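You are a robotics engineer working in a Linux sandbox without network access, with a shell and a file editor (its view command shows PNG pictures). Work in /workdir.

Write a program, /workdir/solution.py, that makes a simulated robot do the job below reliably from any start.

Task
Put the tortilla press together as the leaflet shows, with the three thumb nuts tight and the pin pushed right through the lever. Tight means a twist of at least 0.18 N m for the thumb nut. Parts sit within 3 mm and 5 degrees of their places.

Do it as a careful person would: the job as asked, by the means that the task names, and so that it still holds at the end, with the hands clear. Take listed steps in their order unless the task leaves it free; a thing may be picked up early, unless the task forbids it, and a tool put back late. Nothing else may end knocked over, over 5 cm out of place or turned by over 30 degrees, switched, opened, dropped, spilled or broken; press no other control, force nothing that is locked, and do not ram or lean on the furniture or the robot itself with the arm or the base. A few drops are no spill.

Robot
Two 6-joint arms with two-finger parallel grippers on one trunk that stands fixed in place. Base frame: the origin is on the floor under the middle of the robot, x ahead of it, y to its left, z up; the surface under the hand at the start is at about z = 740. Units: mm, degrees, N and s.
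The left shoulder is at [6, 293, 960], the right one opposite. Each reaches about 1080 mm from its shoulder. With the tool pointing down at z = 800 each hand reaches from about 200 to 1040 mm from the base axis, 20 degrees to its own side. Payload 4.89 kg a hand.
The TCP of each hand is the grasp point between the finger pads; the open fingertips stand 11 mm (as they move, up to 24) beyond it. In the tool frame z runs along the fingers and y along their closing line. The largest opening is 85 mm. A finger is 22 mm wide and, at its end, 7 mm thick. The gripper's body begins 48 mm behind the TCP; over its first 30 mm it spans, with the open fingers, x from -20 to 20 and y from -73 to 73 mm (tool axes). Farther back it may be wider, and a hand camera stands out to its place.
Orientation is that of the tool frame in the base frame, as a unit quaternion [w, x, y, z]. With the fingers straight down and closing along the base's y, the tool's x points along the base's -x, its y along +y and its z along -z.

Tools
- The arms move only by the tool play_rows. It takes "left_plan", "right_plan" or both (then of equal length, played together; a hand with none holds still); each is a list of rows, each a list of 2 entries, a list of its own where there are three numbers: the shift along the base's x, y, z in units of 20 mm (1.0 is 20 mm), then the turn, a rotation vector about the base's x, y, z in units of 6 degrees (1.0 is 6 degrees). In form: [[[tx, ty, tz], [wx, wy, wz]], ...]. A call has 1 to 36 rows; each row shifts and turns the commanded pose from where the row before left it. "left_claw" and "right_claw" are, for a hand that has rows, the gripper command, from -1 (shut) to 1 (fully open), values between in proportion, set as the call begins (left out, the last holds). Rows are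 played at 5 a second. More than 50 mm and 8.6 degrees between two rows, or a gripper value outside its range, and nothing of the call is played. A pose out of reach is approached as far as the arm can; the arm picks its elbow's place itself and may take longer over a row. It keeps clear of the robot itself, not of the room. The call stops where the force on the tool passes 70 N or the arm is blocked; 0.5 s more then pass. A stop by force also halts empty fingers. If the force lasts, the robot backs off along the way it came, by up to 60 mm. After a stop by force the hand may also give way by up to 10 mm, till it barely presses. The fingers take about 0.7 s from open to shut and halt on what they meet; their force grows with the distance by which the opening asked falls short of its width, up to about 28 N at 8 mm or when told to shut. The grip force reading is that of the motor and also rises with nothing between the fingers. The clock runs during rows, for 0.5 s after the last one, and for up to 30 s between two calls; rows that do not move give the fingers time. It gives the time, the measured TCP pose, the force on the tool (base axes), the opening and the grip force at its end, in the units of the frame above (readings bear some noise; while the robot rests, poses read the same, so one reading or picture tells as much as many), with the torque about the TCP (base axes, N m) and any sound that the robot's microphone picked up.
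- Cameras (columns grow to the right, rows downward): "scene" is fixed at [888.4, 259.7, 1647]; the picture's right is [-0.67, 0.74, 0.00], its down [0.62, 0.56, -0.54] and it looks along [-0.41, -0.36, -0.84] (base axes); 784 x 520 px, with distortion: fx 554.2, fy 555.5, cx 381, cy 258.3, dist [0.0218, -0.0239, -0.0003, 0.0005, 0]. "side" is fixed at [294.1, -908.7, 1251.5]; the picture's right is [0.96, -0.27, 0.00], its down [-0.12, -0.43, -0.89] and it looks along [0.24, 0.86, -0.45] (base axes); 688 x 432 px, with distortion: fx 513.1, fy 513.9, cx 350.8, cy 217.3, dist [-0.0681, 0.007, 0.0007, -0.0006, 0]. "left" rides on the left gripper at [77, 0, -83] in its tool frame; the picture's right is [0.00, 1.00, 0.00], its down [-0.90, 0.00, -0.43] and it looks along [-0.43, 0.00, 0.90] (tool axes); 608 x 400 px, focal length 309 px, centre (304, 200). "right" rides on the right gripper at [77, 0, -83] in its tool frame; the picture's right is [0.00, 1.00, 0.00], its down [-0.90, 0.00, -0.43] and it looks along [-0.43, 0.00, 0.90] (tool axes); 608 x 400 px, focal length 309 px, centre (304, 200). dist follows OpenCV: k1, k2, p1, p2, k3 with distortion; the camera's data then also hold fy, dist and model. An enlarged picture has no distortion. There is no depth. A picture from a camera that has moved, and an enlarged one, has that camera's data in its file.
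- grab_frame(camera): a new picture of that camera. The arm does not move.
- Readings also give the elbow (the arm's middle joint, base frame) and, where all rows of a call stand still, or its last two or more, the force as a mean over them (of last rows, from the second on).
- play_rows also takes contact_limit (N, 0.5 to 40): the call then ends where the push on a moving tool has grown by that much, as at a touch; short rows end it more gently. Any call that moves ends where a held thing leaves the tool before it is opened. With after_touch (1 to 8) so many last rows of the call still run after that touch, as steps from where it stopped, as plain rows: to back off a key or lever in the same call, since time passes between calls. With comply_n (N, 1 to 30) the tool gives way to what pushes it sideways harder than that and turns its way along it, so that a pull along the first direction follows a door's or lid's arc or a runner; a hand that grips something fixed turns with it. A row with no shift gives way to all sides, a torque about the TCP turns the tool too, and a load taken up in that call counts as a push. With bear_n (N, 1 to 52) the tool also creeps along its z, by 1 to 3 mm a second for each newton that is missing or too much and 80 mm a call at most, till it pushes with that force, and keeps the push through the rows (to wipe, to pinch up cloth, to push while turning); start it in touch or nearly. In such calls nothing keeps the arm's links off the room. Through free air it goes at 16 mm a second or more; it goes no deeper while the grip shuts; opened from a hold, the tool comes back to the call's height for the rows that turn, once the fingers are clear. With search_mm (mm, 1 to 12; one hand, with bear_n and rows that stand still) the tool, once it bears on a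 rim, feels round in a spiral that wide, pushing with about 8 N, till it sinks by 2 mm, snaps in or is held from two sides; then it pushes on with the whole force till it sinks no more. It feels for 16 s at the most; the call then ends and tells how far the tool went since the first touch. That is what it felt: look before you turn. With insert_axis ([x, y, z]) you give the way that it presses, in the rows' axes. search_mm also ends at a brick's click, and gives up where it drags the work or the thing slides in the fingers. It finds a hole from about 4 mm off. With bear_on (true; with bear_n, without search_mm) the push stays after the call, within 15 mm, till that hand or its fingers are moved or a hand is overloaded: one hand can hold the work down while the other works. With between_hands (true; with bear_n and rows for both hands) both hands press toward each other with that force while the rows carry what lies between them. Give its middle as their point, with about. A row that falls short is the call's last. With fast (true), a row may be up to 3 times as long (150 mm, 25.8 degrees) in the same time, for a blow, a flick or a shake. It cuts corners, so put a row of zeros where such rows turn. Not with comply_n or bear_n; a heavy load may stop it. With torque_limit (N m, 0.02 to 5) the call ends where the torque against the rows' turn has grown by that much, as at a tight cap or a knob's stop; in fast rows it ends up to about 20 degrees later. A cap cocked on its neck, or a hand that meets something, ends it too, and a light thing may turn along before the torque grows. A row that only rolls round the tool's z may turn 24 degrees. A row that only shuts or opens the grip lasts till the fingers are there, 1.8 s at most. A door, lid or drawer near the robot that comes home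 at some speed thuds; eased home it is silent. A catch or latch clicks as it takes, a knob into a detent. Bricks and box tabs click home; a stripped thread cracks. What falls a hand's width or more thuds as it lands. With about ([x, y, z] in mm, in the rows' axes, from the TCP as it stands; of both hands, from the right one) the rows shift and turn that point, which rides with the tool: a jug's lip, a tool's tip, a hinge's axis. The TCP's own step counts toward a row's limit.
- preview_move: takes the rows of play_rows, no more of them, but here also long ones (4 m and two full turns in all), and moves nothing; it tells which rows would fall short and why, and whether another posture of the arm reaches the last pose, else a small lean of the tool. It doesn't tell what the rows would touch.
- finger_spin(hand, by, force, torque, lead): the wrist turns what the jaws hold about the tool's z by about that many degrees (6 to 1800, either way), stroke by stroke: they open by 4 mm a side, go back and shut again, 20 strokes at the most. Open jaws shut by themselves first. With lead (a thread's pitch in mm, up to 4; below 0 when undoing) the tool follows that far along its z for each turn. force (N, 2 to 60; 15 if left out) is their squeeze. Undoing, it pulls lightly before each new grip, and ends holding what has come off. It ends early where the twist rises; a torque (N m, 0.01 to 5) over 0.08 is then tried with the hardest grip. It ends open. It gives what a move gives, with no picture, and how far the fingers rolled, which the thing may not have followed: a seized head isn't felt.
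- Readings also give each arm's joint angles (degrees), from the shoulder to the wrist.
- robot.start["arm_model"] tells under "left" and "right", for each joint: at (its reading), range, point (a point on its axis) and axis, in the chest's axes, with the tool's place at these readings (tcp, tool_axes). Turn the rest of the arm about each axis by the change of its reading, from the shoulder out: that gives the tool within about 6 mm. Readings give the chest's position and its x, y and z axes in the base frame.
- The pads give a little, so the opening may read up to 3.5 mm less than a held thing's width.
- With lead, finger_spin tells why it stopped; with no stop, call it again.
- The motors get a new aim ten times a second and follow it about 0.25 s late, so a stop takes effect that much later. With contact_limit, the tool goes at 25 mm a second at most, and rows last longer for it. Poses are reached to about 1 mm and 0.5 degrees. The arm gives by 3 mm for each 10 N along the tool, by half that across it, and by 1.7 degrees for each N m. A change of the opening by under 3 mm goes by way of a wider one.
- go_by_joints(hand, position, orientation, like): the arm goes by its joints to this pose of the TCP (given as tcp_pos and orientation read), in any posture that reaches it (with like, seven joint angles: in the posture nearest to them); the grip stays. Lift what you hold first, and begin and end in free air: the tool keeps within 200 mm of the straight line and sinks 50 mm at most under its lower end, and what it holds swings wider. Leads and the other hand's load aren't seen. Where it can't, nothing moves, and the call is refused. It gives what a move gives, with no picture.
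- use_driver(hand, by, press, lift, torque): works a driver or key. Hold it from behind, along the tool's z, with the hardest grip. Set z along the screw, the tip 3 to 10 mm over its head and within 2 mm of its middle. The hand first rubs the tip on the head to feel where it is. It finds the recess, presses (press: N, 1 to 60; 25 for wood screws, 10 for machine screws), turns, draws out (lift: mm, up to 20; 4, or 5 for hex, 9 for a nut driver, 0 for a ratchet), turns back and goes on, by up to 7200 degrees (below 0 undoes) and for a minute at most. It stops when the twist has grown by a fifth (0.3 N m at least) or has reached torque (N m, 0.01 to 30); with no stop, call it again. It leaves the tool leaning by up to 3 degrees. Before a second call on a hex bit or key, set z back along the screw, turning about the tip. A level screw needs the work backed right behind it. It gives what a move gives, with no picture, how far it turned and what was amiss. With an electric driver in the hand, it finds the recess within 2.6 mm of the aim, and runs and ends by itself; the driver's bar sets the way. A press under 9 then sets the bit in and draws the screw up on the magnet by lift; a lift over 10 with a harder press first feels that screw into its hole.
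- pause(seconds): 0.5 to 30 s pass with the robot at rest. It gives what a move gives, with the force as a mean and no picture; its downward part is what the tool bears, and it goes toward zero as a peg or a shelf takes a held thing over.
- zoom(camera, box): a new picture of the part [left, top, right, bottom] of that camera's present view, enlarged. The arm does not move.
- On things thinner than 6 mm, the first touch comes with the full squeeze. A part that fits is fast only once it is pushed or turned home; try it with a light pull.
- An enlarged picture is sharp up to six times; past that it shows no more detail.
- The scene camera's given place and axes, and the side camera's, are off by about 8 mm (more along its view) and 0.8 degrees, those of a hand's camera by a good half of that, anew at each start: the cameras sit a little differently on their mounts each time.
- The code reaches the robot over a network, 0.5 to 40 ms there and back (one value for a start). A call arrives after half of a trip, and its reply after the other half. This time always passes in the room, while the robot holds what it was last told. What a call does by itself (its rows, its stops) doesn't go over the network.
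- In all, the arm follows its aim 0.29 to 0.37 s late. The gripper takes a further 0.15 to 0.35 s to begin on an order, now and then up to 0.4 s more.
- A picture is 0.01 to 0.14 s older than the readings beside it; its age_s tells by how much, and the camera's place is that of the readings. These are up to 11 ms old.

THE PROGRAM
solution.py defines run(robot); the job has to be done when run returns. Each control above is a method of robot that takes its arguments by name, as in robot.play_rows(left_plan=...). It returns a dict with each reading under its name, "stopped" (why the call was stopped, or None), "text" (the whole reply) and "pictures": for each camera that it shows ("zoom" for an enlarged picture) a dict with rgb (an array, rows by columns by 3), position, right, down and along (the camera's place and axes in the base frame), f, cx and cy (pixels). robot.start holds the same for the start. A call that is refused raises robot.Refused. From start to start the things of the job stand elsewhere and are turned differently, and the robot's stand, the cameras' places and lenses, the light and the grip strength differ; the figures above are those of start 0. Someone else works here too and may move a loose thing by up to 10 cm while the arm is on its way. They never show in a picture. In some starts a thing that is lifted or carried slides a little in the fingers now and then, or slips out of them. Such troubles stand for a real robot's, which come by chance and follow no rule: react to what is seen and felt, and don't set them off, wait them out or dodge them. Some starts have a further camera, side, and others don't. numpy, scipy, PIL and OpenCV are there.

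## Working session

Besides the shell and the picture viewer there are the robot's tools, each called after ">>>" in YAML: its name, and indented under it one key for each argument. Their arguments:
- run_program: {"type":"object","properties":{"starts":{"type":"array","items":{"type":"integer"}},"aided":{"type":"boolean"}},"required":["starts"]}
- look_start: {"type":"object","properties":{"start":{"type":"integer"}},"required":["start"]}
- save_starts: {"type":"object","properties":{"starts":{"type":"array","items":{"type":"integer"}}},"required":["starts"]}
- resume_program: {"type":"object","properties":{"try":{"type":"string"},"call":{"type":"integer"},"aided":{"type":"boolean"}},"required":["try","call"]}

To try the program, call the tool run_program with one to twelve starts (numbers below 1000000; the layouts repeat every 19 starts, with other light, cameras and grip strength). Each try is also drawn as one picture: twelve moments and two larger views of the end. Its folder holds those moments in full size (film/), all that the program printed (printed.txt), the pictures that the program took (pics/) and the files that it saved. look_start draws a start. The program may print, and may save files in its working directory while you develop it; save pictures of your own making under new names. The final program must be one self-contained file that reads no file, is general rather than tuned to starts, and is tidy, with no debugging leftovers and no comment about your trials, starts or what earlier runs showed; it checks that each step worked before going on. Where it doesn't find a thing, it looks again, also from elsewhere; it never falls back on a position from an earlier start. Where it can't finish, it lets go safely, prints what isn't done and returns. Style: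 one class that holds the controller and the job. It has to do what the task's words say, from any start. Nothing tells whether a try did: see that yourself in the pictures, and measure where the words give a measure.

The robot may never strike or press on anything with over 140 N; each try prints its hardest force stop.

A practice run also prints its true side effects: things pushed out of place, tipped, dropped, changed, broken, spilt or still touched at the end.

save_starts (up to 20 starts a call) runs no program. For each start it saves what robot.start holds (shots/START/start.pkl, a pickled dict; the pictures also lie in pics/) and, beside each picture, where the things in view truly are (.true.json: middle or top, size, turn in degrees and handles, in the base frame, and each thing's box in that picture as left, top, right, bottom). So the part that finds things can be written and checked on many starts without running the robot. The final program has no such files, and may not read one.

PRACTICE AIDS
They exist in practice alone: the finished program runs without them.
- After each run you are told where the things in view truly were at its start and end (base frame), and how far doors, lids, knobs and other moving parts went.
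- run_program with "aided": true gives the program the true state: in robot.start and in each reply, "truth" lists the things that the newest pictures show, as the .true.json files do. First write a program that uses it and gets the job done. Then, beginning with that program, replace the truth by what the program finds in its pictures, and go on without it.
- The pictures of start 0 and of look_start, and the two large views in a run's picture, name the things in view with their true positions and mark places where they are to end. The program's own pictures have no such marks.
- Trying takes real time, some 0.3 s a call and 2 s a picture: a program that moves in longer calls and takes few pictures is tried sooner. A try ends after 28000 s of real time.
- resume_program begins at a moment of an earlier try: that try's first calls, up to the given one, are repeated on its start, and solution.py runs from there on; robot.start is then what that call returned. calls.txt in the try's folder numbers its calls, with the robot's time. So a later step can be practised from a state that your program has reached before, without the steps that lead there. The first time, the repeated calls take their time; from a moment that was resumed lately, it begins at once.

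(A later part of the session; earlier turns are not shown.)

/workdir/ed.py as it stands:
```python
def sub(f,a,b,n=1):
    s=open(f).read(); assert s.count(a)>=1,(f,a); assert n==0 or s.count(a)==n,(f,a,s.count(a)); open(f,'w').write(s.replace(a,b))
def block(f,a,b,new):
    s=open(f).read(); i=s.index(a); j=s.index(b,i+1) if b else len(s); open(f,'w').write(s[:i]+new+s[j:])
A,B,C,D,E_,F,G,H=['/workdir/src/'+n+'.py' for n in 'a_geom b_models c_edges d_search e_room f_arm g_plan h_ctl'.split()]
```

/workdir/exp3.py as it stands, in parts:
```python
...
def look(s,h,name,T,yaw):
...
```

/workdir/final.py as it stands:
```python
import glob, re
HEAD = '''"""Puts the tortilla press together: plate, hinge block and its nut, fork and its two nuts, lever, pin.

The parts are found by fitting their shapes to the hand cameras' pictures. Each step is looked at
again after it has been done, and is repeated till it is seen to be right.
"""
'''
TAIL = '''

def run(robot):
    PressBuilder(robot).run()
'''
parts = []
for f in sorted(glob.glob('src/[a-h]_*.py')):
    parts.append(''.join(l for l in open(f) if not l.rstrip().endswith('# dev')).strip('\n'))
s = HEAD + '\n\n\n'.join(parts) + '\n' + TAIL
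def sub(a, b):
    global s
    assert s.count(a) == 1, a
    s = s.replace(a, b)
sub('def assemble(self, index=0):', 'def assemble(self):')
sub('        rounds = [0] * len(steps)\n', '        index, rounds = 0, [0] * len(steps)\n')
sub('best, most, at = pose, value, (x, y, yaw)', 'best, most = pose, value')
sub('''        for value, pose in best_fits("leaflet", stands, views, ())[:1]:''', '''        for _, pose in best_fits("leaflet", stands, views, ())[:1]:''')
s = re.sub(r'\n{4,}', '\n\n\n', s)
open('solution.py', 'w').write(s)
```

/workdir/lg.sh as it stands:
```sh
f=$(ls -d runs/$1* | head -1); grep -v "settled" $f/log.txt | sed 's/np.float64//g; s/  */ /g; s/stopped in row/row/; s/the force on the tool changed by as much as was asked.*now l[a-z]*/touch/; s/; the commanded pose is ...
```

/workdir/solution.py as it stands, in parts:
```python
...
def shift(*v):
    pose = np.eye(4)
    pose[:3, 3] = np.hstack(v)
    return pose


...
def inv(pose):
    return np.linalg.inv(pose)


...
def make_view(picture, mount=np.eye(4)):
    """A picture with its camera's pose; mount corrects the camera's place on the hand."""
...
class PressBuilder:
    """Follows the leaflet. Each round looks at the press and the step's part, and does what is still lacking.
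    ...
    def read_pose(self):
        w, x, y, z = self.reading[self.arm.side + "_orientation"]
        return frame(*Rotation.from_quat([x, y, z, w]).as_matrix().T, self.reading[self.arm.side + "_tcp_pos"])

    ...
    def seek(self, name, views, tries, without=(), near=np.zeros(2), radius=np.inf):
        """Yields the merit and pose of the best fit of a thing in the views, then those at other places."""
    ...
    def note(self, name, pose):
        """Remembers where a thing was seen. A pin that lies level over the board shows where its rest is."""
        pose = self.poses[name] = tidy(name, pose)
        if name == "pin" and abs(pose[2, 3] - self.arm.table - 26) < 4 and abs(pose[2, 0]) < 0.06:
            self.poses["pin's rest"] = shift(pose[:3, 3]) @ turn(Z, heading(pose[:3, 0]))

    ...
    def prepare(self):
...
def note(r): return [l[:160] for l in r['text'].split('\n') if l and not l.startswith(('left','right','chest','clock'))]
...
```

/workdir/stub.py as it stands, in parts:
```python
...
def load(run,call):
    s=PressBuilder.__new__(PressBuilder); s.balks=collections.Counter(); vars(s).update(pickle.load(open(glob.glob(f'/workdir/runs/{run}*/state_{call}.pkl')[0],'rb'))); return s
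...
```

>>> run_program:
  starts: [102,104,113,100,105,106,107,108,109,110]

```text
start 102: the program ran to its end; ended at 1950 s after 674 calls; force stops 0; side effects: none; picture: runs/038_start102/film.png
truly, at the start (base frame, mm): tortilla press base middle [452.0, -2.0, 773.0], turned -91.0 degrees; pressing plate middle [454.0, 208.0, 774.0], turned -90.0 degrees; hinge block middle [649.0, 61.0, 751.0], turned -120.0 degrees; lever fork middle [617.0, -242.0, 788.0], turned -89.0 degrees; press lever middle [428.0, -362.0, 759.0], turned -85.0 degrees; lever pin middle [541.0, -231.0, 766.0], turned -179.0 degrees; thumb nut middle [496.0, -189.0, 756.0], turned -45.0 degrees; thumb nut middle [452.0, -296.0, 756.0], turned 158.0 degrees; thumb nut middle [380.0, -251.0, 756.0], turned 134.0 degrees; plain parts board middle [501.0, 208.0, 744.0], turned -90.0 degrees; press leaflet middle [840.0, -37.0, 873.0], turned -91.0 degrees; notched parts board middle [502.0, -268.0, 753.0], turned -89.0 degrees
truly, at the end (base frame, mm): tortilla press base middle [450.0, -4.0, 773.0], turned -90.0 degrees; pressing plate middle [456.0, -4.0, 791.0], turned -90.0 degrees; hinge block middle [553.0, -4.0, 787.0], turned -90.0 degrees; lever fork middle [339.0, -4.0, 805.0], turned -90.0 degrees; press lever middle [451.0, -5.0, 829.0], turned -91.0 degrees; lever pin middle [339.0, -9.0, 828.0], turned 180.0 degrees; thumb nut middle [339.0, 56.0, 785.0], turned 11.0 degrees; thumb nut middle [563.0, -4.0, 801.0], turned 156.0 degrees; thumb nut middle [339.0, -64.0, 785.0], turned -170.0 degrees; notched parts board middle [501.0, -268.0, 753.0], turned -89.0 degrees; plain parts board middle [501.0, 208.0, 744.0], turned -90.0 degrees
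Trouble: the block can't be gripped where it lies
The press is together.

start 104: the program ran to its end; ended at 1599 s after 606 calls; force stops 0; side effects: none; picture: runs/038_start104/film.png
truly, at the start (base frame, mm): tortilla press base middle [619.0, 76.0, 773.0], turned -89.0 degrees; pressing plate middle [494.0, 301.0, 774.0], turned -87.0 degrees; hinge block middle [655.0, 311.0, 754.0], turned -87.0 degrees; lever fork middle [692.0, -233.0, 788.0], turned 72.0 degrees; press lever middle [533.0, -361.0, 755.0], turned -116.0 degrees; lever pin middle [593.0, -139.0, 766.0], turned -174.0 degrees; thumb nut middle [516.0, -109.0, 756.0], turned 96.0 degrees; thumb nut middle [545.0, -217.0, 756.0], turned 145.0 degrees; thumb nut middle [416.0, -179.0, 756.0], turned 63.0 degrees; notched parts board middle [558.0, -180.0, 753.0], turned -84.0 degrees; plain parts board middle [540.0, 304.0, 744.0], turned -87.0 degrees; press leaflet middle [905.0, 29.0, 873.0], turned -94.0 degrees
truly, at the end (base frame, mm): tortilla press base middle [618.0, 73.0, 773.0], turned -88.0 degrees; pressing plate middle [624.0, 73.0, 791.0], turned -88.0 degrees; hinge block middle [721.0, 77.0, 787.0], turned -88.0 degrees; lever fork middle [506.0, 69.0, 805.0], turned 92.0 degrees; press lever middle [618.0, 74.0, 829.0], turned -88.0 degrees; lever pin middle [506.0, 64.0, 828.0], turned -178.0 degrees; thumb nut middle [731.0, 77.0, 801.0], turned 61.0 degrees; thumb nut middle [505.0, 129.0, 785.0], turned -176.0 degrees; thumb nut middle [509.0, 9.0, 785.0], turned 92.0 degrees; plain parts board middle [540.0, 304.0, 744.0], turned -87.0 degrees; notched parts board middle [558.0, -180.0, 753.0], turned -84.0 degrees
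The press is together.

start 113: the program ran to its end; ended at 2020 s after 797 calls; force stops 0; side effects: none; picture: runs/038_start113/film.png
truly, at the start (base frame, mm): tortilla press base middle [491.0, 25.0, 773.0], turned -94.0 degrees; pressing plate middle [454.0, 270.0, 774.0], turned -90.0 degrees; hinge block middle [616.0, 270.0, 754.0], turned -90.0 degrees; lever fork middle [667.0, -223.0, 788.0], turned -7.0 degrees; press lever middle [451.0, -383.0, 756.0], turned 127.0 degrees; lever pin middle [554.0, -186.0, 766.0], turned -179.0 degrees; thumb nut middle [466.0, -126.0, 756.0], turned -131.0 degrees; thumb nut middle [446.0, -238.0, 756.0], turned -115.0 degrees; thumb nut middle [323.0, -204.0, 748.0], turned -1.0 degrees; plain parts board middle [501.0, 270.0, 744.0], turned -90.0 degrees; press leaflet middle [818.0, 31.0, 873.0], turned -91.0 degrees; notched parts board middle [516.0, -224.0, 753.0], turned -89.0 degrees
truly, at the end (base frame, mm): tortilla press base middle [482.0, 31.0, 773.0], turned -90.0 degrees; pressing plate middle [488.0, 31.0, 791.0], turned -90.0 degrees; hinge block middle [586.0, 31.0, 787.0], turned -90.0 degrees; lever fork middle [372.0, 31.0, 805.0], turned 90.0 degrees; press lever middle [483.0, 30.0, 829.0], turned -90.0 degrees; lever pin middle [372.0, 26.0, 828.0], turned 180.0 degrees; thumb nut middle [372.0, 91.0, 785.0], turned 37.0 degrees; thumb nut middle [596.0, 31.0, 801.0], turned -145.0 degrees; thumb nut middle [372.0, -29.0, 785.0], turned 35.0 degrees; plain parts board middle [501.0, 270.0, 744.0], turned -90.0 degrees; notched parts board middle [516.0, -224.0, 753.0], turned -89.0 degrees
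Trouble: the plate doesn't go home
Trouble: the second nut slipped out of the fingers
Trouble: the second nut is no longer where it was
Trouble: the second nut doesn't come free
The press is together.

start 100: the program ran to its end; ended at 1691 s after 669 calls; force stops 0; side effects: none; picture: runs/038_start100/film.png
truly, at the start (base frame, mm): tortilla press base middle [706.0, -50.0, 773.0], turned -92.0 degrees; pressing plate middle [604.0, 170.0, 774.0], turned -90.0 degrees; hinge block middle [766.0, 170.0, 754.0], turned -90.0 degrees; lever fork middle [878.0, -364.0, 757.0], turned 96.0 degrees; press lever middle [653.0, -408.0, 759.0], turned -90.0 degrees; lever pin middle [690.0, -283.0, 766.0], turned -180.0 degrees; thumb nut middle [630.0, -231.0, 756.0], turned -107.0 degrees; thumb nut middle [597.0, -310.0, 756.0], turned 162.0 degrees; thumb nut middle [529.0, -258.0, 756.0], turned 14.0 degrees; notched parts board middle [651.0, -320.0, 753.0], turned -90.0 degrees; plain parts board middle [651.0, 170.0, 744.0], turned -90.0 degrees
truly, at the end (base frame, mm): tortilla press base middle [705.0, -49.0, 773.0], turned -92.0 degrees; pressing plate middle [711.0, -49.0, 791.0], turned -93.0 degrees; hinge block middle [808.0, -54.0, 787.0], turned -92.0 degrees; lever fork middle [594.0, -45.0, 805.0], turned -92.0 degrees; press lever middle [706.0, -50.0, 829.0], turned -93.0 degrees; lever pin middle [594.0, -50.0, 828.0], turned 178.0 degrees; thumb nut middle [597.0, 16.0, 785.0], turned -56.0 degrees; thumb nut middle [818.0, -53.0, 801.0], turned 153.0 degrees; thumb nut middle [592.0, -104.0, 785.0], turned 63.0 degrees; notched parts board middle [651.0, -320.0, 753.0], turned -90.0 degrees
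Trouble: the fork is no longer where it was
The press is together.

start 105: the program ran to its end; ended at 1688 s after 634 calls; force stops 0; side effects: none; picture: runs/038_start105/film.png
truly, at the start (base frame, mm): tortilla press base middle [581.0, 81.0, 773.0], turned -92.0 degrees; pressing plate middle [548.0, 297.0, 774.0], turned -90.0 degrees; hinge block middle [710.0, 296.0, 754.0], turned -90.0 degrees; lever fork middle [723.0, -106.0, 788.0], turned -70.0 degrees; press lever middle [610.0, -255.0, 759.0], turned -91.0 degrees; lever pin middle [650.0, -131.0, 766.0], turned 179.0 degrees; thumb nut middle [514.0, -83.0, 756.0], turned 79.0 degrees; thumb nut middle [556.0, -205.0, 756.0], turned -144.0 degrees; thumb nut middle [474.0, -141.0, 756.0], turned 111.0 degrees; notched parts board middle [610.0, -167.0, 753.0], turned -91.0 degrees; plain parts board middle [595.0, 297.0, 744.0], turned -90.0 degrees; press leaflet middle [924.0, 13.0, 873.0], turned -78.0 degrees
truly, at the end (base frame, mm): tortilla press base middle [577.0, 80.0, 773.0], turned -92.0 degrees; pressing plate middle [583.0, 80.0, 791.0], turned -92.0 degrees; hinge block middle [679.0, 77.0, 787.0], turned -92.0 degrees; lever fork middle [467.0, 83.0, 805.0], turned -92.0 degrees; press lever middle [578.0, 80.0, 829.0], turned -92.0 degrees; lever pin middle [466.0, 78.0, 828.0], turned 178.0 degrees; thumb nut middle [468.0, 143.0, 785.0], turned 100.0 degrees; thumb nut middle [690.0, 77.0, 801.0], turned -171.0 degrees; thumb nut middle [465.0, 23.0, 785.0], turned 159.0 degrees; plain parts board middle [595.0, 297.0, 744.0], turned -90.0 degrees
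The press is together.

start 106: the program ran to its end; ended at 1660 s after 619 calls; force stops 0; side effects: none; picture: runs/038_start106/film.png
truly, at the start (base frame, mm): tortilla press base middle [702.0, 61.0, 773.0], turned 94.0 degrees; pressing plate middle [604.0, 320.0, 774.0], turned -90.0 degrees; hinge block middle [766.0, 320.0, 754.0], turned -90.0 degrees; lever fork middle [764.0, -148.0, 788.0], turned -87.0 degrees; press lever middle [656.0, -267.0, 759.0], turned -87.0 degrees; lever pin middle [688.0, -140.0, 766.0], turned -177.0 degrees; thumb nut middle [600.0, -119.0, 756.0], turned 115.0 degrees; thumb nut middle [666.0, -217.0, 756.0], turned -51.0 degrees; thumb nut middle [493.0, -170.0, 756.0], turned -91.0 degrees; plain parts board middle [651.0, 320.0, 744.0], turned -90.0 degrees; notched parts board middle [650.0, -179.0, 753.0], turned -87.0 degrees; press leaflet middle [956.0, 29.0, 873.0], turned -89.0 degrees
truly, at the end (base frame, mm): tortilla press base middle [701.0, 60.0, 773.0], turned 93.0 degrees; pressing plate middle [695.0, 61.0, 791.0], turned 93.0 degrees; hinge block middle [598.0, 54.0, 787.0], turned 93.0 degrees; lever fork middle [812.0, 67.0, 805.0], turned -87.0 degrees; press lever middle [699.0, 61.0, 829.0], turned 93.0 degrees; lever pin middle [812.0, 72.0, 828.0], turned 3.0 degrees; thumb nut middle [588.0, 54.0, 801.0], turned 100.0 degrees; thumb nut middle [815.0, 7.0, 785.0], turned -52.0 degrees; thumb nut middle [808.0, 127.0, 785.0], turned -144.0 degrees; plain parts board middle [651.0, 320.0, 744.0], turned -90.0 degrees
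The press is together.

start 107: the program ran to its end; ended at 1595 s after 607 calls; force stops 0; side effects: none; picture: runs/038_start107/film.png
truly, at the start (base frame, mm): tortilla press base middle [595.0, 71.0, 773.0], turned -88.0 degrees; pressing plate middle [549.0, 294.0, 774.0], turned -88.0 degrees; hinge block middle [710.0, 300.0, 754.0], turned -88.0 degrees; lever fork middle [718.0, -148.0, 788.0], turned -93.0 degrees; press lever middle [612.0, -279.0, 759.0], turned -79.0 degrees; lever pin middle [643.0, -132.0, 766.0], turned 177.0 degrees; thumb nut middle [570.0, -72.0, 756.0], turned -158.0 degrees; thumb nut middle [613.0, -207.0, 756.0], turned 27.0 degrees; thumb nut middle [460.0, -134.0, 756.0], turned -81.0 degrees; plain parts board middle [595.0, 296.0, 744.0], turned -88.0 degrees; notched parts board middle [602.0, -167.0, 753.0], turned -93.0 degrees; press leaflet middle [900.0, 9.0, 873.0], turned -91.0 degrees
truly, at the end (base frame, mm): tortilla press base middle [593.0, 69.0, 773.0], turned -87.0 degrees; pressing plate middle [599.0, 69.0, 791.0], turned -87.0 degrees; hinge block middle [697.0, 75.0, 787.0], turned -87.0 degrees; lever fork middle [482.0, 63.0, 805.0], turned -87.0 degrees; press lever middle [594.0, 69.0, 829.0], turned -87.0 degrees; lever pin middle [482.0, 58.0, 828.0], turned -177.0 degrees; thumb nut middle [707.0, 75.0, 801.0], turned -168.0 degrees; thumb nut middle [480.0, 123.0, 785.0], turned 73.0 degrees; thumb nut middle [486.0, 4.0, 785.0], turned -47.0 degrees; plain parts board middle [596.0, 296.0, 744.0], turned -88.0 degrees
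The press is together.

start 108: the program ran to its end; ended at 1667 s after 655 calls; force stops 0; side effects: none; picture: runs/038_start108/film.png
truly, at the start (base frame, mm): tortilla press base middle [573.0, 20.0, 773.0], turned -89.0 degrees; pressing plate middle [536.0, 247.0, 774.0], turned -89.0 degrees; hinge block middle [698.0, 250.0, 754.0], turned -89.0 degrees; lever fork middle [719.0, -74.0, 777.0], turned -175.0 degrees; press lever middle [600.0, -315.0, 759.0], turned -87.0 degrees; lever pin middle [631.0, -189.0, 766.0], turned -177.0 degrees; thumb nut middle [523.0, -130.0, 756.0], turned 7.0 degrees; thumb nut middle [520.0, -248.0, 756.0], turned -160.0 degrees; thumb nut middle [468.0, -232.0, 756.0], turned 3.0 degrees; notched parts board middle [594.0, -228.0, 753.0], turned -87.0 degrees; plain parts board middle [583.0, 248.0, 744.0], turned -89.0 degrees
truly, at the end (base frame, mm): tortilla press base middle [571.0, 20.0, 773.0], turned -89.0 degrees; pressing plate middle [577.0, 20.0, 791.0], turned -89.0 degrees; hinge block middle [673.0, 22.0, 787.0], turned -89.0 degrees; lever fork middle [460.0, 19.0, 805.0], turned 91.0 degrees; press lever middle [572.0, 20.0, 829.0], turned -90.0 degrees; lever pin middle [459.0, 14.0, 828.0], turned -179.0 degrees; thumb nut middle [684.0, 22.0, 801.0], turned -23.0 degrees; thumb nut middle [459.0, 79.0, 785.0], turned -111.0 degrees; thumb nut middle [461.0, -41.0, 785.0], turned 38.0 degrees; plain parts board middle [583.0, 248.0, 744.0], turned -89.0 degrees; notched parts board middle [593.0, -227.0, 753.0], turned -87.0 degrees
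Trouble: the block slipped out of the fingers
Trouble: the fork slipped out of the fingers
The press is together.

start 109: the program ran to its end; ended at 1637 s after 646 calls; force stops 0; side effects: none; picture: runs/038_start109/film.png
truly, at the start (base frame, mm): tortilla press base middle [550.0, 68.0, 773.0], turned -85.0 degrees; pressing plate middle [435.0, 301.0, 774.0], turned -91.0 degrees; hinge block middle [597.0, 299.0, 754.0], turned -91.0 degrees; lever fork middle [657.0, -124.0, 788.0], turned 75.0 degrees; press lever middle [503.0, -394.0, 751.0], turned 73.0 degrees; lever pin middle [545.0, -131.0, 766.0], turned 180.0 degrees; thumb nut middle [486.0, -105.0, 756.0], turned -179.0 degrees; thumb nut middle [498.0, -171.0, 756.0], turned -177.0 degrees; thumb nut middle [420.0, -135.0, 756.0], turned -33.0 degrees; notched parts board middle [506.0, -168.0, 753.0], turned -90.0 degrees; plain parts board middle [482.0, 301.0, 744.0], turned -91.0 degrees; press leaflet middle [845.0, -34.0, 873.0], turned -87.0 degrees
truly, at the end (base frame, mm): tortilla press base middle [548.0, 68.0, 773.0], turned -85.0 degrees; pressing plate middle [553.0, 69.0, 791.0], turned -84.0 degrees; hinge block middle [651.0, 78.0, 787.0], turned -84.0 degrees; lever fork middle [437.0, 58.0, 805.0], turned 95.0 degrees; press lever middle [548.0, 68.0, 829.0], turned -85.0 degrees; lever pin middle [436.0, 53.0, 828.0], turned -174.0 degrees; thumb nut middle [661.0, 78.0, 801.0], turned 133.0 degrees; thumb nut middle [432.0, 117.0, 785.0], turned -137.0 degrees; thumb nut middle [443.0, -2.0, 785.0], turned 12.0 degrees; plain parts board middle [482.0, 301.0, 744.0], turned -91.0 degrees; notched parts board middle [506.0, -168.0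, 753.0], turned -90.0 degrees
Trouble: the first nut slipped out of the fingers
The press is together.

start 110: the program ran to its end; ended at 1627 s after 614 calls; force stops 0; side effects: none; picture: runs/038_start110/film.png
truly, at the start (base frame, mm): tortilla press base middle [642.0, -62.0, 773.0], turned -94.0 degrees; pressing plate middle [538.0, 169.0, 774.0], turned -90.0 degrees; hinge block middle [699.0, 168.0, 754.0], turned -90.0 degrees; lever fork middle [817.0, -351.0, 785.0], turned -15.0 degrees; press lever middle [556.0, -439.0, 759.0], turned 77.0 degrees; lever pin middle [652.0, -294.0, 766.0], turned -177.0 degrees; thumb nut middle [474.0, -239.0, 756.0], turned 149.0 degrees; thumb nut middle [509.0, -338.0, 756.0], turned -177.0 degrees; thumb nut middle [428.0, -269.0, 748.0], turned -9.0 degrees; plain parts board middle [584.0, 168.0, 744.0], turned -90.0 degrees; notched parts board middle [615.0, -333.0, 753.0], turned -87.0 degrees; press leaflet middle [931.0, -76.0, 873.0], turned -93.0 degrees
truly, at the end (base frame, mm): tortilla press base middle [641.0, -61.0, 773.0], turned -94.0 degrees; pressing plate middle [647.0, -63.0, 791.0], turned -94.0 degrees; hinge block middle [745.0, -68.0, 787.0], turned -94.0 degrees; lever fork middle [531.0, -54.0, 805.0], turned 86.0 degrees; press lever middle [642.0, -61.0, 829.0], turned -94.0 degrees; lever pin middle [530.0, -59.0, 828.0], turned 176.0 degrees; thumb nut middle [535.0, 6.0, 785.0], turned 180.0 degrees; thumb nut middle [755.0, -69.0, 801.0], turned -174.0 degrees; thumb nut middle [527.0, -114.0, 785.0], turned 28.0 degrees; notched parts board middle [615.0, -333.0, 753.0], turned -87.0 degrees
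The press is together.
```

```bash
cd /workdir; X="seek (wide|narrow|lever|fork|block|first|second|third)" W=200 sh lg.sh 038_start113 | sed -n 1,75p; for s in 102 104 113 100 105 106 107 108 109 110; do echo $s $(grep -m1 "find pin" runs/038_start$s/log.txt | cut -c1-170); grep "pushed plate" runs/038_start$s/log.txt | cut -c1-120; done
```

```text
[11] seek base [(0.68, [486.0, 29.0, 773.0], 0)]
[23] calibrated right 6 [489.8 26. 739.5][ 0. -0. -4.7] [-4.5 5.8 0.8][0.5 0.2 0.3] [(0.88), (0.85), (0.85), (0.77), (0.88), (0.86)]
[34] seek base [(0.54, [489.0, 30.0, 773.0], 0)]
[46] calibrated left 6 [490.3 24.9 740.4][ 0. 0. -4.7] [-2.3 0.2 -5.9][-0.3 -0.4 0.2] [(0.87), (0.8), (0.85), (0.76), (0.83), (0.83)]
[46] leaflet 0.47 [736.7 29.9 740.4][ 0. -0. -0.7]
[46] seek plate [(0.65, [454.0, 271.0, 776.0], 0), (0.61, [454.0, 270.0, 777.0], 1)]
[46] seek pin [(0.51, [553.0, -185.0, 761.0], 19), (0.49, [554.0, -184.0, 765.0], 10)]
[46] stock {'base': [490.0, 25.0, 774.0], 'leaflet': [805.0, 29.0, 873.0], 'wide board': [514.0, -223.0, 744.0], 'narrow board': [500.0, 271.0, 744.0], 'plate': [454.0, 271.0, 776.0], 'lever': [449.0,
[46] ROUND plate 0 left
[50] press [490.2 25. 740.4][ 0. 0. -4.8] [0.79] moved [-0.04 0.04 -0.05] (0, 0, 0) (0, 0, 0)
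[50] base [490.2 25. 740.4][ 0. 0. -4.8] [ 0.01 0. -0. ]
[54] find plate [436.6 270.3 747.6][ 0.3 -0.5 -0.1] [0.76, 0.76, 0.76] [544, 544, 544] merit 0.78 off 1.74
[54] misses plate along [17.68 17.68 17.68] across 256.02 
[54] grasp plate slant 0.0 askew 0.0 dislike 0.0 True yaw -90.11
[57] before plate 0.7 [-0.19 0.61 1.07 0.42 -0.35 0.03]
[61] grip plate 0.63 [ 0.3 0. -1.1 -0.1 -0.1 0.1]
[61] slide [0. 0.28 1.08] [0.01 0.02 0.74] turn [-0.07 -0.07 0.06]
[61] route plate [[449, 271, 85], [471, 249, 85], [487, 223, 85], [496, 194, 85], [498, 163, 87], [496, 132, 87], [492, 102, 87], [489, 71, 87], [489, 40, 88]]
[65] grip plate 0.62 [ 0.2 0. -0.8 -0.1 -0. 0.1]
[65] slide [0.05 0.23 0.75] [0.04 0.01 0.48] turn [-0.14 -0.02 0.06]
[66] press [490.9 25.5 740.4][ 0. 0. -4.8] [0.73] moved [ 0.64 0.53 -0.02] (0, 0, 0) (0, 0, 0)
[69] stop row 9 (left hand): touch [491.8 24.89 819.47] [0.1, 0.2, -3.6] 29.9
[69] pushed plate lacking 7.09 [0.1, 0.2, -3.6] [-0.05, -0.06, 0.0]
[70] remedy lacking 6.26 [1.4, -1.9, 1.6] ['the left tool went since the first touch: [-0.9, 1.2, -0.5]']
[71] stop row 3 (left hand): touch [490.9 26.59 818.97] [2.7, -2.9, -2.6] 29.9
[71] pushed plate lacking 6.38 [2.7, -2.9, -2.6] [-0.06, -0.01, -0.27]
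[72] remedy lacking 6.46 [0.1, -0.5, 1.4] ['the left tool went since the first touch: [-4.3, 0.4, -0.3]']
[73] stop row 2 (left hand): touch [486.6 26.89 818.47] [0.1, -0.6, -3.1] 29.9
[73] pushed plate lacking 6.46 [0.1, -0.6, -3.1] [0.02, 0.1, 0.01]
[74] TROUBLE the plate doesn't go home
[75] grip plate 0.55 [ 0.3 -0.1 7.9 0. 0.1 0. ]
[75] swung plate 0.71 [ 2.2 -0.1 5.6 -0.7 0.5 0.6]
[75] slide [-0.34 2.12 -5.73] [-0.25 0.63 -7.74] turn [-0.65 0.51 0.62]
[75] set down plate [421.6 224.9 748.9][ -0. -0. -11.7] slant 0.92
[75] route plate [[486, 27, 121], [479, 55, 121], [472, 83, 121], [464, 110, 121], [457, 138, 121], [449, 166, 121], [442, 194, 121], [434, 222, 121]]
[79] stop row 5 (left hand): touch [434.2 221.43 808.24] [-0.2, -0.4, -3.3] 29.9
[83] ROUND plate 1 left
[87] press [486.7 29.1 740.4][-0. 0. -3.] [0.22] moved [-3.57 4.14 1.79] (-4, 4, 1.5) (4, 4, 1.5)
[95] seek base [(0.75, [485.0, 27.0, 774.0], 0)]
[99] press [485.2 27.3 740.4][0. 0. 1.4] [0.8] moved [ 0.01 -0.09 0.06] (0, 0, 0) (0, 0, 0)
[99] base [485.2 27.3 740.4][ 0. -0. 1.4] [ 0.01 -0.02 0.01]
[103] find plate [421.4 224.1 748.4][ 0.1 -0.1 -11.5] [0.74, 0.74, 0.75] [546, 546, 544] merit 0.77 off 5.83
[103] misses plate along [17.02 17.01 17.02] across 203.77 
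[103] grasp plate slant 0.0 askew 0.0 dislike 0.0 True yaw -101.46
[106] before plate 0.76 [ 0.24 0.91 0.66 -0.29 -0.29 0.13]
[111] grip plate 0.53 [ 0. 0.1 -0.9 -0.2 -0.1 -0.2]
[111] swung plate 0.67 [ 1.9 0. -1.1 -0.5 -1.1 0.4]
[111] slide [0.39 2.04 1.07] [ 0.13 0.54 -0.92] turn [-0.54 -1.08 0.36]
[111] route plate [[433, 221, 85], [442, 193, 85], [453, 166, 94], [465, 139, 95], [476, 112, 95], [484, 84, 87], [488, 55, 89], [486, 26, 88]]
[115] grip plate 0.53 [ 0.4 -0.1 -1.2 0.1 0.3 -0.1]
[115] swung plate 0.67 [ 0.9 -0.2 -1.1 0.4 1. -0.5]
[115] slide [-0.15 0.62 1.12] [-0.12 0.04 0.34] turn [ 0.44 1.02 -0.48]
[116] press [485.9 27.7 740.4][0. 0. 1.3] [0.76] moved [ 0.69 0.42 -0.04] (0, 0, 0) (0, 0, 0)
[119] stop row 13 (left hand): touch [486.32 26.66 812.82] [-0.4, -0.8, -2.4] 29.9
[119] pushed plate lacking -0.83 [-0.4, -0.8, -2.4] [0.09, -0.05, 0.0]
[121] ROUND plate 2 left
[126] press [485.1 27.3 740.4][ 0. -0. 1.4] [0.74] moved [-0.02 -0.06 -0.03] (0, 0, 0) (0, 0, 0)
[126] base [485.2 27.2 740.4][ 0. -0. 1.4] [ 0.01 -0.02 0.01]
[130] find plate [473.5 27.4 765.3][ 0. -0. 1.1] [0.68, 0.7, 0.7] [435, 415, 412] merit 0.71 off 0.39
[130] misses plate along [0.13 0.13 0.14] across 0.5 [[0.2, -0.0, -0.1], [-0.0, 0.3, -0.1], [0.4, 0.3, -0.1]]
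[130] ROUND block 0 left
[134] press [485. 27.3 740.4][ 0. -0. 1.5] [0.73] moved [-0.14 0.04 0.1 ] (0, 0, 0) (0, 0, 0)
[134] base [485. 27.3 740.4][ 0. -0. 1.5] [0.03 0. 0. ]
[138] find block [615.7 270.2 754.4][ 0. -0. -0.3] [0.92, 0.92, 0.92, 0.72] [306, 280, 277, 192] merit 0.91 off 2.56
[138] misses block along [32.88 32.89 32.88] across 242.34 
[138] grasp block slant 0.0 askew 0.0 dislike 0.0 True yaw -90.26
[141] before block 0.88 [ 0.16 0.74 1.4 0.01 -0.06 -0.03]
[146] grip block 0.81 [ 0.7 -0.1 -1.6 0. 0. -0.2]
[146] slide [-0.06 0.73 1.59] [-0.05 0.05 0.75] turn [ 0.04 0.04 -0.18]
[146] route block [[616, 270, 62], [613, 242, 62], [609, 214, 62], [606, 185, 62], [603, 157, 67], [600, 129, 71], [597, 101, 90], [594, 72, 90], [591, 44, 90]]
[150] grip block 0.83 [ 0.7 -0. -0.8 0.1 0.1 -0. ]
[150] slide [-0.05 0.73 0.85] [-0.01 0.05 0. ] turn [ 0.05 0.06 -0.02]
[151] press [484.6 28.4 740.4][ 0. -0. 1.1] [0.6] moved [-0.45 1.11 -0.37] (0, 0, 0) (0, 0, 0)
[153] stop row 18 (left hand): touch [589.52 29.39 804.06] [-0.1, -0.5, 0.7] 55.3
[153] pushed block lacking 1.08 [-0.1, -0.5, 0.7] [0.04, 0.02, -0.02]
102 [55] find pin [ 540.6 -249.7 765.9][-0. 0. 91.2] [0.85, 0.64, 0.64] [152, 97, 97] merit 0.74 off 2.13
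[80]   pushed plate lacking -1.58 [-2.1, -0.2, -0.9] [-0.07, -0.02, -0.04]
104 [51] find pin [ 595.1 -158.2 765.4][-0. 0. 95.6] [0.85, 0.59, 0.71] [152, 79, 111] merit 0.76 off 15.8
[76]   pushed plate lacking 1.57 [0.4, -0.1, -4.4] [0.05, -0.03, -0.01]
113 [752] find pin [ 554. -204.1 765.4][ 0. -0. 91.2] [0.86, 0.86, 0.86] [158, 157, 158] merit 0.79 off 4.8
[69]   pushed plate lacking 7.09 [0.1, 0.2, -3.6] [-0.05, -0.06, 0.0]
[71]   pushed plate lacking 6.38 [2.7, -2.9, -2.6] [-0.06, -0.01, -0.27]
[73]   pushed plate lacking 6.46 [0.1, -0.6, -3.1] [0.02, 0.1, 0.01]
[119]   pushed plate lacking -0.83 [-0.4, -0.8, -2.4] [0.09, -0.05, 0.0]
100 [51] find pin [ 691. -301. 765.9][-0. 0. 89.9] [0.86, 0.63, 0.66] [157, 92, 101] merit 0.76 off 7.99
[78]   pushed plate lacking 0.48 [-0.9, 0.5, -0.6] [0.07, 0.4, 0.0]
105 [51] find pin [ 649. -150.9 766.7][-0.9 -0.3 88.3] [0.89, 0.88, 0.89] [163, 162, 163] merit 0.79 off 2.95
[76]   pushed plate lacking 0.95 [-0.8, -0.5, -1.5] [0.11, 0.09, -0.11]
106 [51] find pin [ 689.6 -158.4 766. ][-0. 0. 93.] [0.87, 0.58, 0.68] [158, 75, 106] merit 0.77 off 20.24
[76]   pushed plate lacking -0.45 [0.2, -0.2, -3.0] [-0.02, 0.08, -0.05]
107 [51] find pin [ 642.9 -151.4 765.8][-0.3 0.1 86.9] [0.86, 0.86, 0.86] [157, 157, 157] merit 0.76 off 0.67
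[74]   pushed plate lacking 0.08 [1.2, 0.0, -3.7] [-0.01, -0.06, -0.11]
108 [51] find pin [ 631.8 -207.2 765.8][-1.1 -0.5 92.6] [0.83, 0.83, 0.83] [150, 150, 149] merit 0.75 off 3.29
[75]   pushed plate lacking -0.73 [0.2, 0.0, -3.0] [-0.06, -0.1, -0.06]
109 [51] find pin [ 545. -148.9 765.7][-0. 0. 89.6] [0.85, 0.64, 0.66] [153, 97, 103] merit 0.78 off 2.75
[79]   pushed plate lacking 0.25 [-0.1, 0.1, -4.1] [0.0, -0.02, 0.0]
110 [51] find pin [ 653.3 -312.7 765.9][-0. 0. 93.3] [0.82, 0.62, 0.62] [145, 89, 91] merit 0.72 off 5.27
[77]   pushed plate lacking 1.28 [0.4, 0.1, -3.9] [0.02, 0.0, 0.0]
```

```bash
cd /workdir && for p in plate block "first nut" "second nut" "third nut" fork lever pin; do echo "$p: pushes $(cat runs/02[5-9]*/log.txt runs/03*/log.txt 2>/dev/null | grep -c "pushed $p")  over4: $(cat runs/02[5-9]*/log.txt runs/03*/log.txt 2>/dev/null| grep "pushed $p" | awk '{for(i=1;i<=NF;i++) if($i=="lacking" && $(i+1)>4) n++} END{print n+0}')"; done; grep -H -B1 "remedy" runs/02[5-9]*/log.txt runs/03*/log.txt | grep -v "^--" | sed 's/log.txt//; s/runs\///' | grep -v "stop" | cut -c1-190 | head -70; cat runs/03[2-8]*/printed.txt | grep Trouble | sort | uniq -c | sort -rn
```

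```text
plate: pushes 79  over4: 5
block: pushes 90  over4: 14
first nut: pushes 99  over4: 21
second nut: pushes 93  over4: 28
third nut: pushes 80  over4: 17
fork: pushes 76  over4: 8
lever: pushes 85  over4: 12
pin: pushes 115  over4: 34
025_start39/-[598]   pushed pin lacking 22.55 [0.1, 0.7, -2.8] [-0.14, 0.0, -0.02]
025_start39/:[599]   remedy {'comply_n': 2} lacking 17.89 [0.2, -0.9, -3.2] []
025_start42/-[105]   pushed block lacking 27.11 [-0.7, -0.3, 1.5] [-0.03, -0.02, -0.01]
025_start42/:[106]   remedy {'comply_n': 2} lacking 26.63 [-2.1, 0.5, 6.0] []
025_start42/-[109]   pushed block lacking 2.26 [0.4, 0.4, 1.6] [-0.02, 0.04, 0.0]
025_start42/:[110]   remedy {'comply_n': 2} lacking 2.23 [0.0, 0.4, 4.5] []
025_start42/-[158]   pushed block lacking 8.88 [0.4, 0.0, -0.3] [-0.01, 0.02, -0.01]
025_start42/:[159]   remedy {'comply_n': 2} lacking 1.43 [-1.3, 0.7, 4.9] []
025_start42/-[358]   pushed second nut lacking 8.49 [-0.3, 0.5, 0.1] [0.0, -0.03, -0.02]
025_start42/:[359]   remedy {'comply_n': 2} lacking 8.49 [1.5, -0.1, 4.1] []
025_start45/-[103]   pushed block lacking 27.44 [0.0, 0.1, -0.9] [-0.02, -0.02, 0.03]
025_start45/:[104]   remedy {'comply_n': 2} lacking 27.41 [-0.9, -0.5, 5.2] []
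025_start45/-[302]   pushed second nut lacking 9.15 [0.3, 0.1, -0.3] [-0.01, -0.01, -0.01]
025_start45/:[303]   remedy {'comply_n': 2} lacking 9.15 [-0.5, -1.6, 5.2] []
025_start45/-[570]   pushed lever lacking 13.67 [-0.1, -0.1, 0.7] [0.0, -0.07, -0.02]
025_start45/:[571]   remedy {'comply_n': 2} lacking 13.47 [0.0, -0.7, 4.8] []
025_start45/-[609]   pushed pin lacking 15.44 [-1.2, 0.3, -0.9] [-0.01, 0.01, 0.04]
025_start45/:[610]   remedy {'comply_n': 2} lacking 10.57 [0.2, -1.0, -0.5] []
025_start49/-[143]   pushed first nut lacking 8.36 [1.0, 0.1, 0.2] [-0.02, -0.05, -0.01]
025_start49/:[144]   remedy {'comply_n': 2} lacking 8.36 [-0.3, -1.1, 4.0] []
025_start51/-[146]   pushed first nut lacking 3.2 [0.7, 0.3, -1.1] [-0.03, -0.06, -0.01]
025_start51/:[147]   remedy {'comply_n': 2} lacking 3.21 [0.0, -3.2, 4.1] []
025_start51/-[150]   pushed first nut lacking 3.21 [0.1, -1.1, 0.4] [0.03, -0.04, -0.05]
025_start51/:[151]   remedy {'comply_n': 2} lacking 3.21 [-0.4, -0.3, 4.5] []
025_start51/-[196]   pushed first nut lacking 7.04 [2.3, -0.8, -1.3] [-0.03, 0.0, 0.02]
025_start51/:[197]   remedy {'comply_n': 2} lacking 0.14 [-0.1, -0.4, 4.0] []
025_start51/-[359]   pushed second nut lacking 7.43 [-0.1, 0.2, 0.4] [0.03, 0.02, 0.0]
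025_start51/:[360]   remedy {'comply_n': 2} lacking 7.43 [0.1, -1.0, 4.5] []
025_start51/-[487]   pushed third nut lacking 8.33 [0.1, -0.2, 0.6] [0.01, -0.03, -0.01]
025_start51/:[488]   remedy {'comply_n': 2} lacking 8.23 [-0.5, -0.6, 3.8] []
025_start51/-[614]   pushed lever lacking 2.54 [0.3, 0.1, -0.1] [-0.04, -0.02, 0.03]
025_start51/:[615]   remedy {'comply_n': 2} lacking 2.22 [0.4, 0.8, 3.6] []
025_start51/-[649]   pushed pin lacking 12.51 [0.1, 0.6, -4.6] [-0.08, 0.0, 0.01]
025_start51/:[650]   remedy {'comply_n': 2} lacking 4.55 [0.3, 0.8, -0.5] []
025_start53/-[542]   pushed lever lacking 13.08 [0.4, -0.4, 0.7] [-0.03, -0.14, 0.02]
025_start53/:[543]   remedy {'comply_n': 2} lacking 12.77 [-0.9, 0.6, 4.6] []
025_start53/-[585]   pushed pin lacking 15.41 [-0.4, 1.4, -3.2] [-0.06, 0.03, 0.05]
025_start53/:[586]   remedy {'comply_n': 2} lacking 13.27 [-1.1, -3.9, -3.3] []
025_start57/-[131]   pushed block lacking 9.05 [-0.1, 0.1, -0.5] [-0.03, -0.02, 0.02]
025_start57/:[132]   remedy {'comply_n': 2} lacking 1.6 [0.0, 0.9, 2.8] []
025_start57/-[326]   pushed second nut lacking 7.54 [-1.0, 0.4, 0.3] [-0.01, -0.03, 0.0]
025_start57/:[327]   remedy {'comply_n': 2} lacking 7.54 [-0.7, -1.1, 4.9] []
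025_start57/-[456]   pushed third nut lacking 8.78 [0.1, -0.8, 0.5] [-0.04, -0.03, -0.01]
025_start57/:[457]   remedy {'comply_n': 2} lacking 8.78 [-0.2, -0.2, 2.8] []
025_start57/-[588]   pushed lever lacking 2.31 [0.1, -0.4, 0.0] [-0.03, -0.03, 0.0]
025_start57/:[589]   remedy {'comply_n': 2} lacking 1.99 [-0.5, -0.1, 4.8] []
025_start57/-[590]   pushed lever lacking 2.31 [0.7, 0.2, 0.3] [0.03, -0.06, -0.03]
025_start57/:[591]   remedy {'search_mm': 3} lacking 1.31 [2.1, 0.0, 5.8] ['the right tool went since the first touch: [-1.9, -1.5, -0.5]']
025_start57/-[628]   pushed pin lacking 25.16 [1.5, 2.3, -4.5] [-0.14, -0.02, -0.04]
025_start57/:[629]   remedy {'comply_n': 2} lacking 19.41 [1.0, 0.2, -0.9] []
025_start62/-[700]   pushed lever lacking 3.42 [1.5, -0.4, 0.8] [-0.03, 0.0, -0.01]
025_start62/:[701]   remedy {'comply_n': 2} lacking 3.14 [-0.8, 0.1, 4.5] []
025_start62/-[702]   pushed lever lacking 2.86 [-0.4, -0.7, 0.8] [0.02, 0.02, 0.01]
025_start62/:[703]   remedy {'search_mm': 3} lacking 2.92 [-1.9, 1.4, 3.7] ['the right tool went since the first touch: [2.8, 1.3, -0.4]']
025_start62/-[704]   pushed lever lacking 3.02 [-1.3, 0.2, 2.1] [0.04, -0.02, 0.0]
025_start62/:[705]   remedy {'comply_n': 2} lacking 3.19 [0.3, -0.3, 4.4] []
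025_start63/-[140]   pushed first nut lacking 8.45 [0.0, -0.4, 0.7] [0.01, -0.04, 0.02]
025_start63/:[141]   remedy {'comply_n': 2} lacking 8.35 [-1.1, -1.2, 5.1] []
025_start63/-[539]   pushed second nut lacking 7.56 [0.5, 0.2, -1.0] [0.0, 0.0, 0.02]
025_start63/:[540]   remedy {'comply_n': 2} lacking 0.86 [-2.3, -0.5, 4.2] []
025_start63/-[851]   pushed lever lacking 13.91 [0.8, -0.3, 0.1] [0.0, -0.02, -0.03]
025_start63/:[852]   remedy {'comply_n': 2} lacking 13.75 [-1.2, -0.3, 4.0] []
026_start46/:[300]   remedy lacking 1.52 [0.7, 0.5, -0.4] ['the right tool went since the first touch: [-2.5, -0.9, -26.0]']
026_start46/-[335]   pushed second nut lacking 8.32 [-0.3, 0.0, -1.5] [0.0, 0.02, 0.0]
026_start46/:[336]   remedy lacking 0.42 [2.8, 5.2, 4.4] ['the right tool went since the first touch: [-2.8, -2.3, -1.1]']
026_start46/:[464]   remedy lacking 2.21 [-1.1, 0.4, 0.6] ['the right tool went since the first touch: [0.0, 0.1, 0.0]']
026_start48/:[309]   remedy lacking 1.64 [0.5, 0.1, 0.3] ['the right tool went since the first touch: [1.5, -0.9, -7.9]']
026_start48/-[612]   pushed pin lacking 57.21 [0.0, 0.1, -0.9] [0.01, -0.01, 0.01]
026_start48/:[613]   remedy lacking 57.41 [0.2, 0.1, -0.4] []
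026_start48/-[614]   pushed pin lacking 56.38 [0.0, -0.7, -1.1] [0.0, 0.01, 0.02]
     13 Trouble: the fingers lost the first nut
     12 Trouble: the second nut can't be found
      3 Trouble: the second nut slipped out of the fingers
      3 Trouble: the hand met something on its way down
      3 Trouble: the first nut slipped out of the fingers
      2 Trouble: the third nut slipped out of the fingers
      2 Trouble: the press is no longer where it was
      2 Trouble: the fork slipped out of the fingers
      2 Trouble: the fingers didn't close on the first nut as they should
      1 Trouble: the second nut is no longer where it was
      1 Trouble: the second nut doesn't come free
      1 Trouble: the plate slipped out of the fingers
      1 Trouble: the plate doesn't go home
      1 Trouble: the lever slipped out of the fingers
      1 Trouble: the fork is no longer where it was
      1 Trouble: the fork doesn't go home
      1 Trouble: the block slipped out of the fingers
      1 Trouble: the block doesn't go home
      1 Trouble: the block can't be gripped where it lies
      1 Trouble: the arm was stopped on its way
```

```bash
cd /workdir && python3 final.py && python3 -m pyflakes solution.py 2>&1 | head; python3 -c "import solution; print('ok')"; wc -l solution.py; grep -n -E "log\(|save\(|checkpoint|open\(|pickle|# dev|start [0-9]" solution.py; awk 'length>125' solution.py | wc -l; grep -n "#" solution.py | grep -v -- "-----"; sed -n 1,25p solution.py; grep -n "def __init__" -A24 solution.py; grep -n "def take_stock" -A20 solution.py; grep -n "def empty_hand" -A62 solution.py; cp solution.py final_039.py
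```

```text
python3.13: No module named pyflakes
ok
1724 solution.py
453:    ratios, cast = np.log(colours / colours[:, 1:2]), np.zeros(3)
482:    light = np.log(rgb + 25)
0
211:# The press's frame: x runs from the fork to the hinge, z up, the origin under the base's middle.
880:THREAD = 5.8    # how far a nut goes down from where its thread takes, to tight
963:OPEN = 85            # the widest gap, mm
964:TALLEST = 105        # no part stands higher than this over the table
965:LYING = 38           # nor one that lies flat on a board higher than this
966:MOST_LEAN = 55       # of a hand that sets a part down, degrees
967:STROKE = 60          # of the wrist on a nut, degrees
968:TWISTS = (0.3, 0.26, 0.22)      # N m; a nut gets the first of these that the grip can give
969:ROUNDS = 14          # of looking and acting, for each step
988:            aside = told[:3, 3] - CAMERA[:3, 3]     # a small offset is the reading's error, a large one the camera's
990:        self.poses = {}             # where each thing was last seen
991:        self.riding = {"base"}      # what goes along when the base moves
996:        self.balks = collections.Counter()      # how often each arm could not do as it should with each part
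"""Puts the tortilla press together: plate, hinge block and its nut, fork and its two nuts, lever, pin.

The parts are found by fitting their shapes to the hand cameras' pictures. Each step is looked at
again after it has been done, and is repeated till it is seen to be right.
"""
import collections
import functools
import itertools
from types import SimpleNamespace

import cv2
import numpy as np
from scipy.ndimage import maximum_filter1d
from scipy.spatial.transform import Rotation

X, Y, Z = np.eye(3)


# ---------------------------------------------------------------- poses (4 x 4, mm)

def unit(v):
    return v / np.maximum(np.linalg.norm(v, axis=-1, keepdims=True), 1e-9)


def shift(*v):
978:    def __init__(self, robot):
979-        self.robot, self.reading = robot, robot.start
980-        chest = frame(*np.array(robot.start["chest axes"]), robot.start["chest position"])
981-        self.arms = [SimpleNamespace(side=side, sign=sign, chain=arm_chain(robot.start["arm_model"][side], chest),
982-                                     f=robot.start["pictures"][side]["f"], mount=np.eye(4), bias=np.zeros(6),
983-                                     size=np.array(robot.start["pictures"][side]["rgb"].shape[1::-1]),
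984-                                     cast=grey_cast(robot.start["pictures"][side]["rgb"]), table=740.0)
985-                     for side, sign in (("right", -1), ("left", 1))]
986-        for self.arm in self.arms:
987-            told = inv(self.read_pose()) @ make_view(robot.start["pictures"][self.arm.side]).told
988-            aside = told[:3, 3] - CAMERA[:3, 3]     # a small offset is the reading's error, a large one the camera's
989-            self.arm.camera = shift(aside * (np.linalg.norm(aside) > 2)) @ CAMERA
990-        self.poses = {}             # where each thing was last seen
991-        self.riding = {"base"}      # what goes along when the base moves
992-        self.tight, self.done = set(), set()
993-        self.load = None
994-        self.on_table = None
995-        self.troubles = 0
996-        self.balks = collections.Counter()      # how often each arm could not do as it should with each part
997-        self.chance = np.random.default_rng(0)
998-
999-    # ------------------------------------------------------------ readings and moves
1000-
1001-    def read_pose(self):
1002-        w, x, y, z = self.reading[self.arm.side + "_orientation"]
1326:    def take_stock(self, views):
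1327-        """Finds the leaflet, the boards and the parts in views of the whole table. Gives those that it is sure of."""
1328-        self.on_table = table_top(views, self.arm.table)
1329-        x, y, _ = self.poses["base"][:3, 3]
1330-        stands = np.array([shift(x + dx, y + dy, self.arm.table) @ turn(Z, yaw) for dx in range(110, 360, 8)
1331-                           for dy in range(-180, 181, 12) for yaw in range(-18, 19, 3)])
1332-        for _, pose in best_fits("leaflet", stands, views, ())[:1]:
1333-            self.poses["leaflet"] = pose
1334-        boards = sorted(BOARDS, key=lambda name: -next(self.seek(name, views, 1), [0])[0])
1335-        merits = {}
1336-        for name in (*boards, *LOOSE):
1337-            for merits[name], pose in itertools.islice(self.seek(name, views, 3, near=np.array([x, y]), radius=550), 1):
1338-                self.note(name, pose)
1339-        return [name for name, value in merits.items() if value > 0.5]
1340-
1341-    # ------------------------------------------------------------ planning
1342-
1343-    def seat(self, step):
1344-        """Where the step's part belongs."""
1345-        base = self.poses["base"]
1346-        if not any(step.follows):
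1668:    def empty_hand(self, step):
1669-        """After trouble: sets down what is held, opens the fingers and draws the hand back."""
1670-        set_down = functools.partial(self.set_down, step)
1671-        for action in (self.check_grip, set_down, set_down, self.lower_load):
1672-            if self.load:
1673-                self.load.goes_low = False
1674-                self.attempt(action)
1675-        self.play([STILL] * 3, max(self.gap(), 30) + 6)
1676-        if self.tool()[2, 3] < self.arm.table + TALLEST + 30:
1677-            self.feel(self.tool() @ shift(0, 0, -40), 25)
1678-
1679-    def prepare(self):
1680-        views = []
1681-        for arm in self.arms:
1682-            self.use(arm)
1683-            views += self.calibrate()
1684-        sure = self.take_stock(views)
1685-        for step in STEPS:
1686-            if step.name not in sure:
1687-                self.attempt(self.find, step)
1688-        return True
1689-
1690-    def assemble(self):
1691-        """Takes the steps in order, and the last two once more, since the pin can swing the lever aside.
1692-
1693-        After trouble it first makes sure that the part of the step before still sits as it should.
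1694-        Gives the steps that are left.
1695-        """
1696-        steps = STEPS + STEPS[-2:]
1697-        index, rounds = 0, [0] * len(steps)
1698-        while index < len(steps) and rounds[index] < ROUNDS:
1699-            step = steps[index]
1700-            outcome = self.attempt(self.work, step)
1701-            rounds[index] += not outcome
1702-            if outcome:
1703-                self.done.add(step.name)
1704-                index += 1
1705-                if not any(rounds[index:]):
1706-                    self.troubles = 0
1707-            elif outcome is None:
1708-                self.attempt(self.empty_hand, step)
1709-                if index and steps[index - 1].name not in NUTS:
1710-                    index -= 1
1711-        return steps[index:]
1712-
1713-    def run(self):
1714-        left = STEPS
1715-        if any(self.attempt(self.prepare) for _ in range(3)):
1716-            self.troubles = 0
1717-            left = self.assemble()
1718-        self.attempt(self.park)
1719-        names = ", ".join(dict.fromkeys(step.name for step in left))
1720-        print(f"Not done, or not made sure of: {names}." if left else "The press is together.")
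1721-
1722-
1723-def run(robot):
1724-    PressBuilder(robot).run()
```

```bash
cd /workdir && python3 - <<'E'
from ed import *
sub(H,'''        for self.arm in self.arms:
            told = inv(self.read_pose()) @ make_view(robot.start["pictures"][self.arm.side]).told
''','''        for arm in self.arms:
            self.arm = arm
            told = inv(self.read_pose()) @ make_view(robot.start["pictures"][arm.side]).told
''')
sub(H,'            self.arm.camera = shift(aside','            arm.camera = shift(aside')
sub(H,'        merits = {}\n','        sure = set()\n')
sub(H,'''            for merits[name], pose in itertools.islice(self.seek(name, views, 3, near=np.array([x, y]), radius=550), 1):
                self.note(name, pose)
''','''            for value, pose in itertools.islice(self.seek(name, views, 3, near=np.array([x, y]), radius=550), 1):
                self.note(name, pose)
                if value > 0.5:
                    sure.add(name)
''')
sub(H,'        return [name for name, value in merits.items() if value > 0.5]\n','        return sure\n')
sub(H,'''    def prepare(self):
''','''    def prepare(self):
        """Learns where everything stands; a part that isn't clear from afar gets a close look."""
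''')
E
python3 final.py && diff final_039.py solution.py; cp solution.py final_039.py; python3 -c "
import solution,pickle,types
S=pickle.load(open('shots/102/start.pkl','rb')); b=solution.PressBuilder(types.SimpleNamespace(start=S)); print([a.camera[:3,3] for a in b.arms], b.arm.side)"
```

```text
986,987c986,988
<         for self.arm in self.arms:
<             told = inv(self.read_pose()) @ make_view(robot.start["pictures"][self.arm.side]).told
---
>         for arm in self.arms:
>             self.arm = arm
>             told = inv(self.read_pose()) @ make_view(robot.start["pictures"][arm.side]).told
989c990
<             self.arm.camera = shift(aside * (np.linalg.norm(aside) > 2)) @ CAMERA
---
>             arm.camera = shift(aside * (np.linalg.norm(aside) > 2)) @ CAMERA
1335c1336
<         merits = {}
---
>         sure = set()
1337c1338
<             for merits[name], pose in itertools.islice(self.seek(name, views, 3, near=np.array([x, y]), radius=550), 1):
---
>             for value, pose in itertools.islice(self.seek(name, views, 3, near=np.array([x, y]), radius=550), 1):
1339c1340,1342
<         return [name for name, value in merits.items() if value > 0.5]
---
>                 if value > 0.5:
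>                     sure.add(name)
>         return sure
1679a1683
>         """Learns where everything stands; a part that isn't clear from afar gets a close look."""
[array([ 73.9,   0.7, -75.7]), array([ 77.,   0., -83.])] left
```

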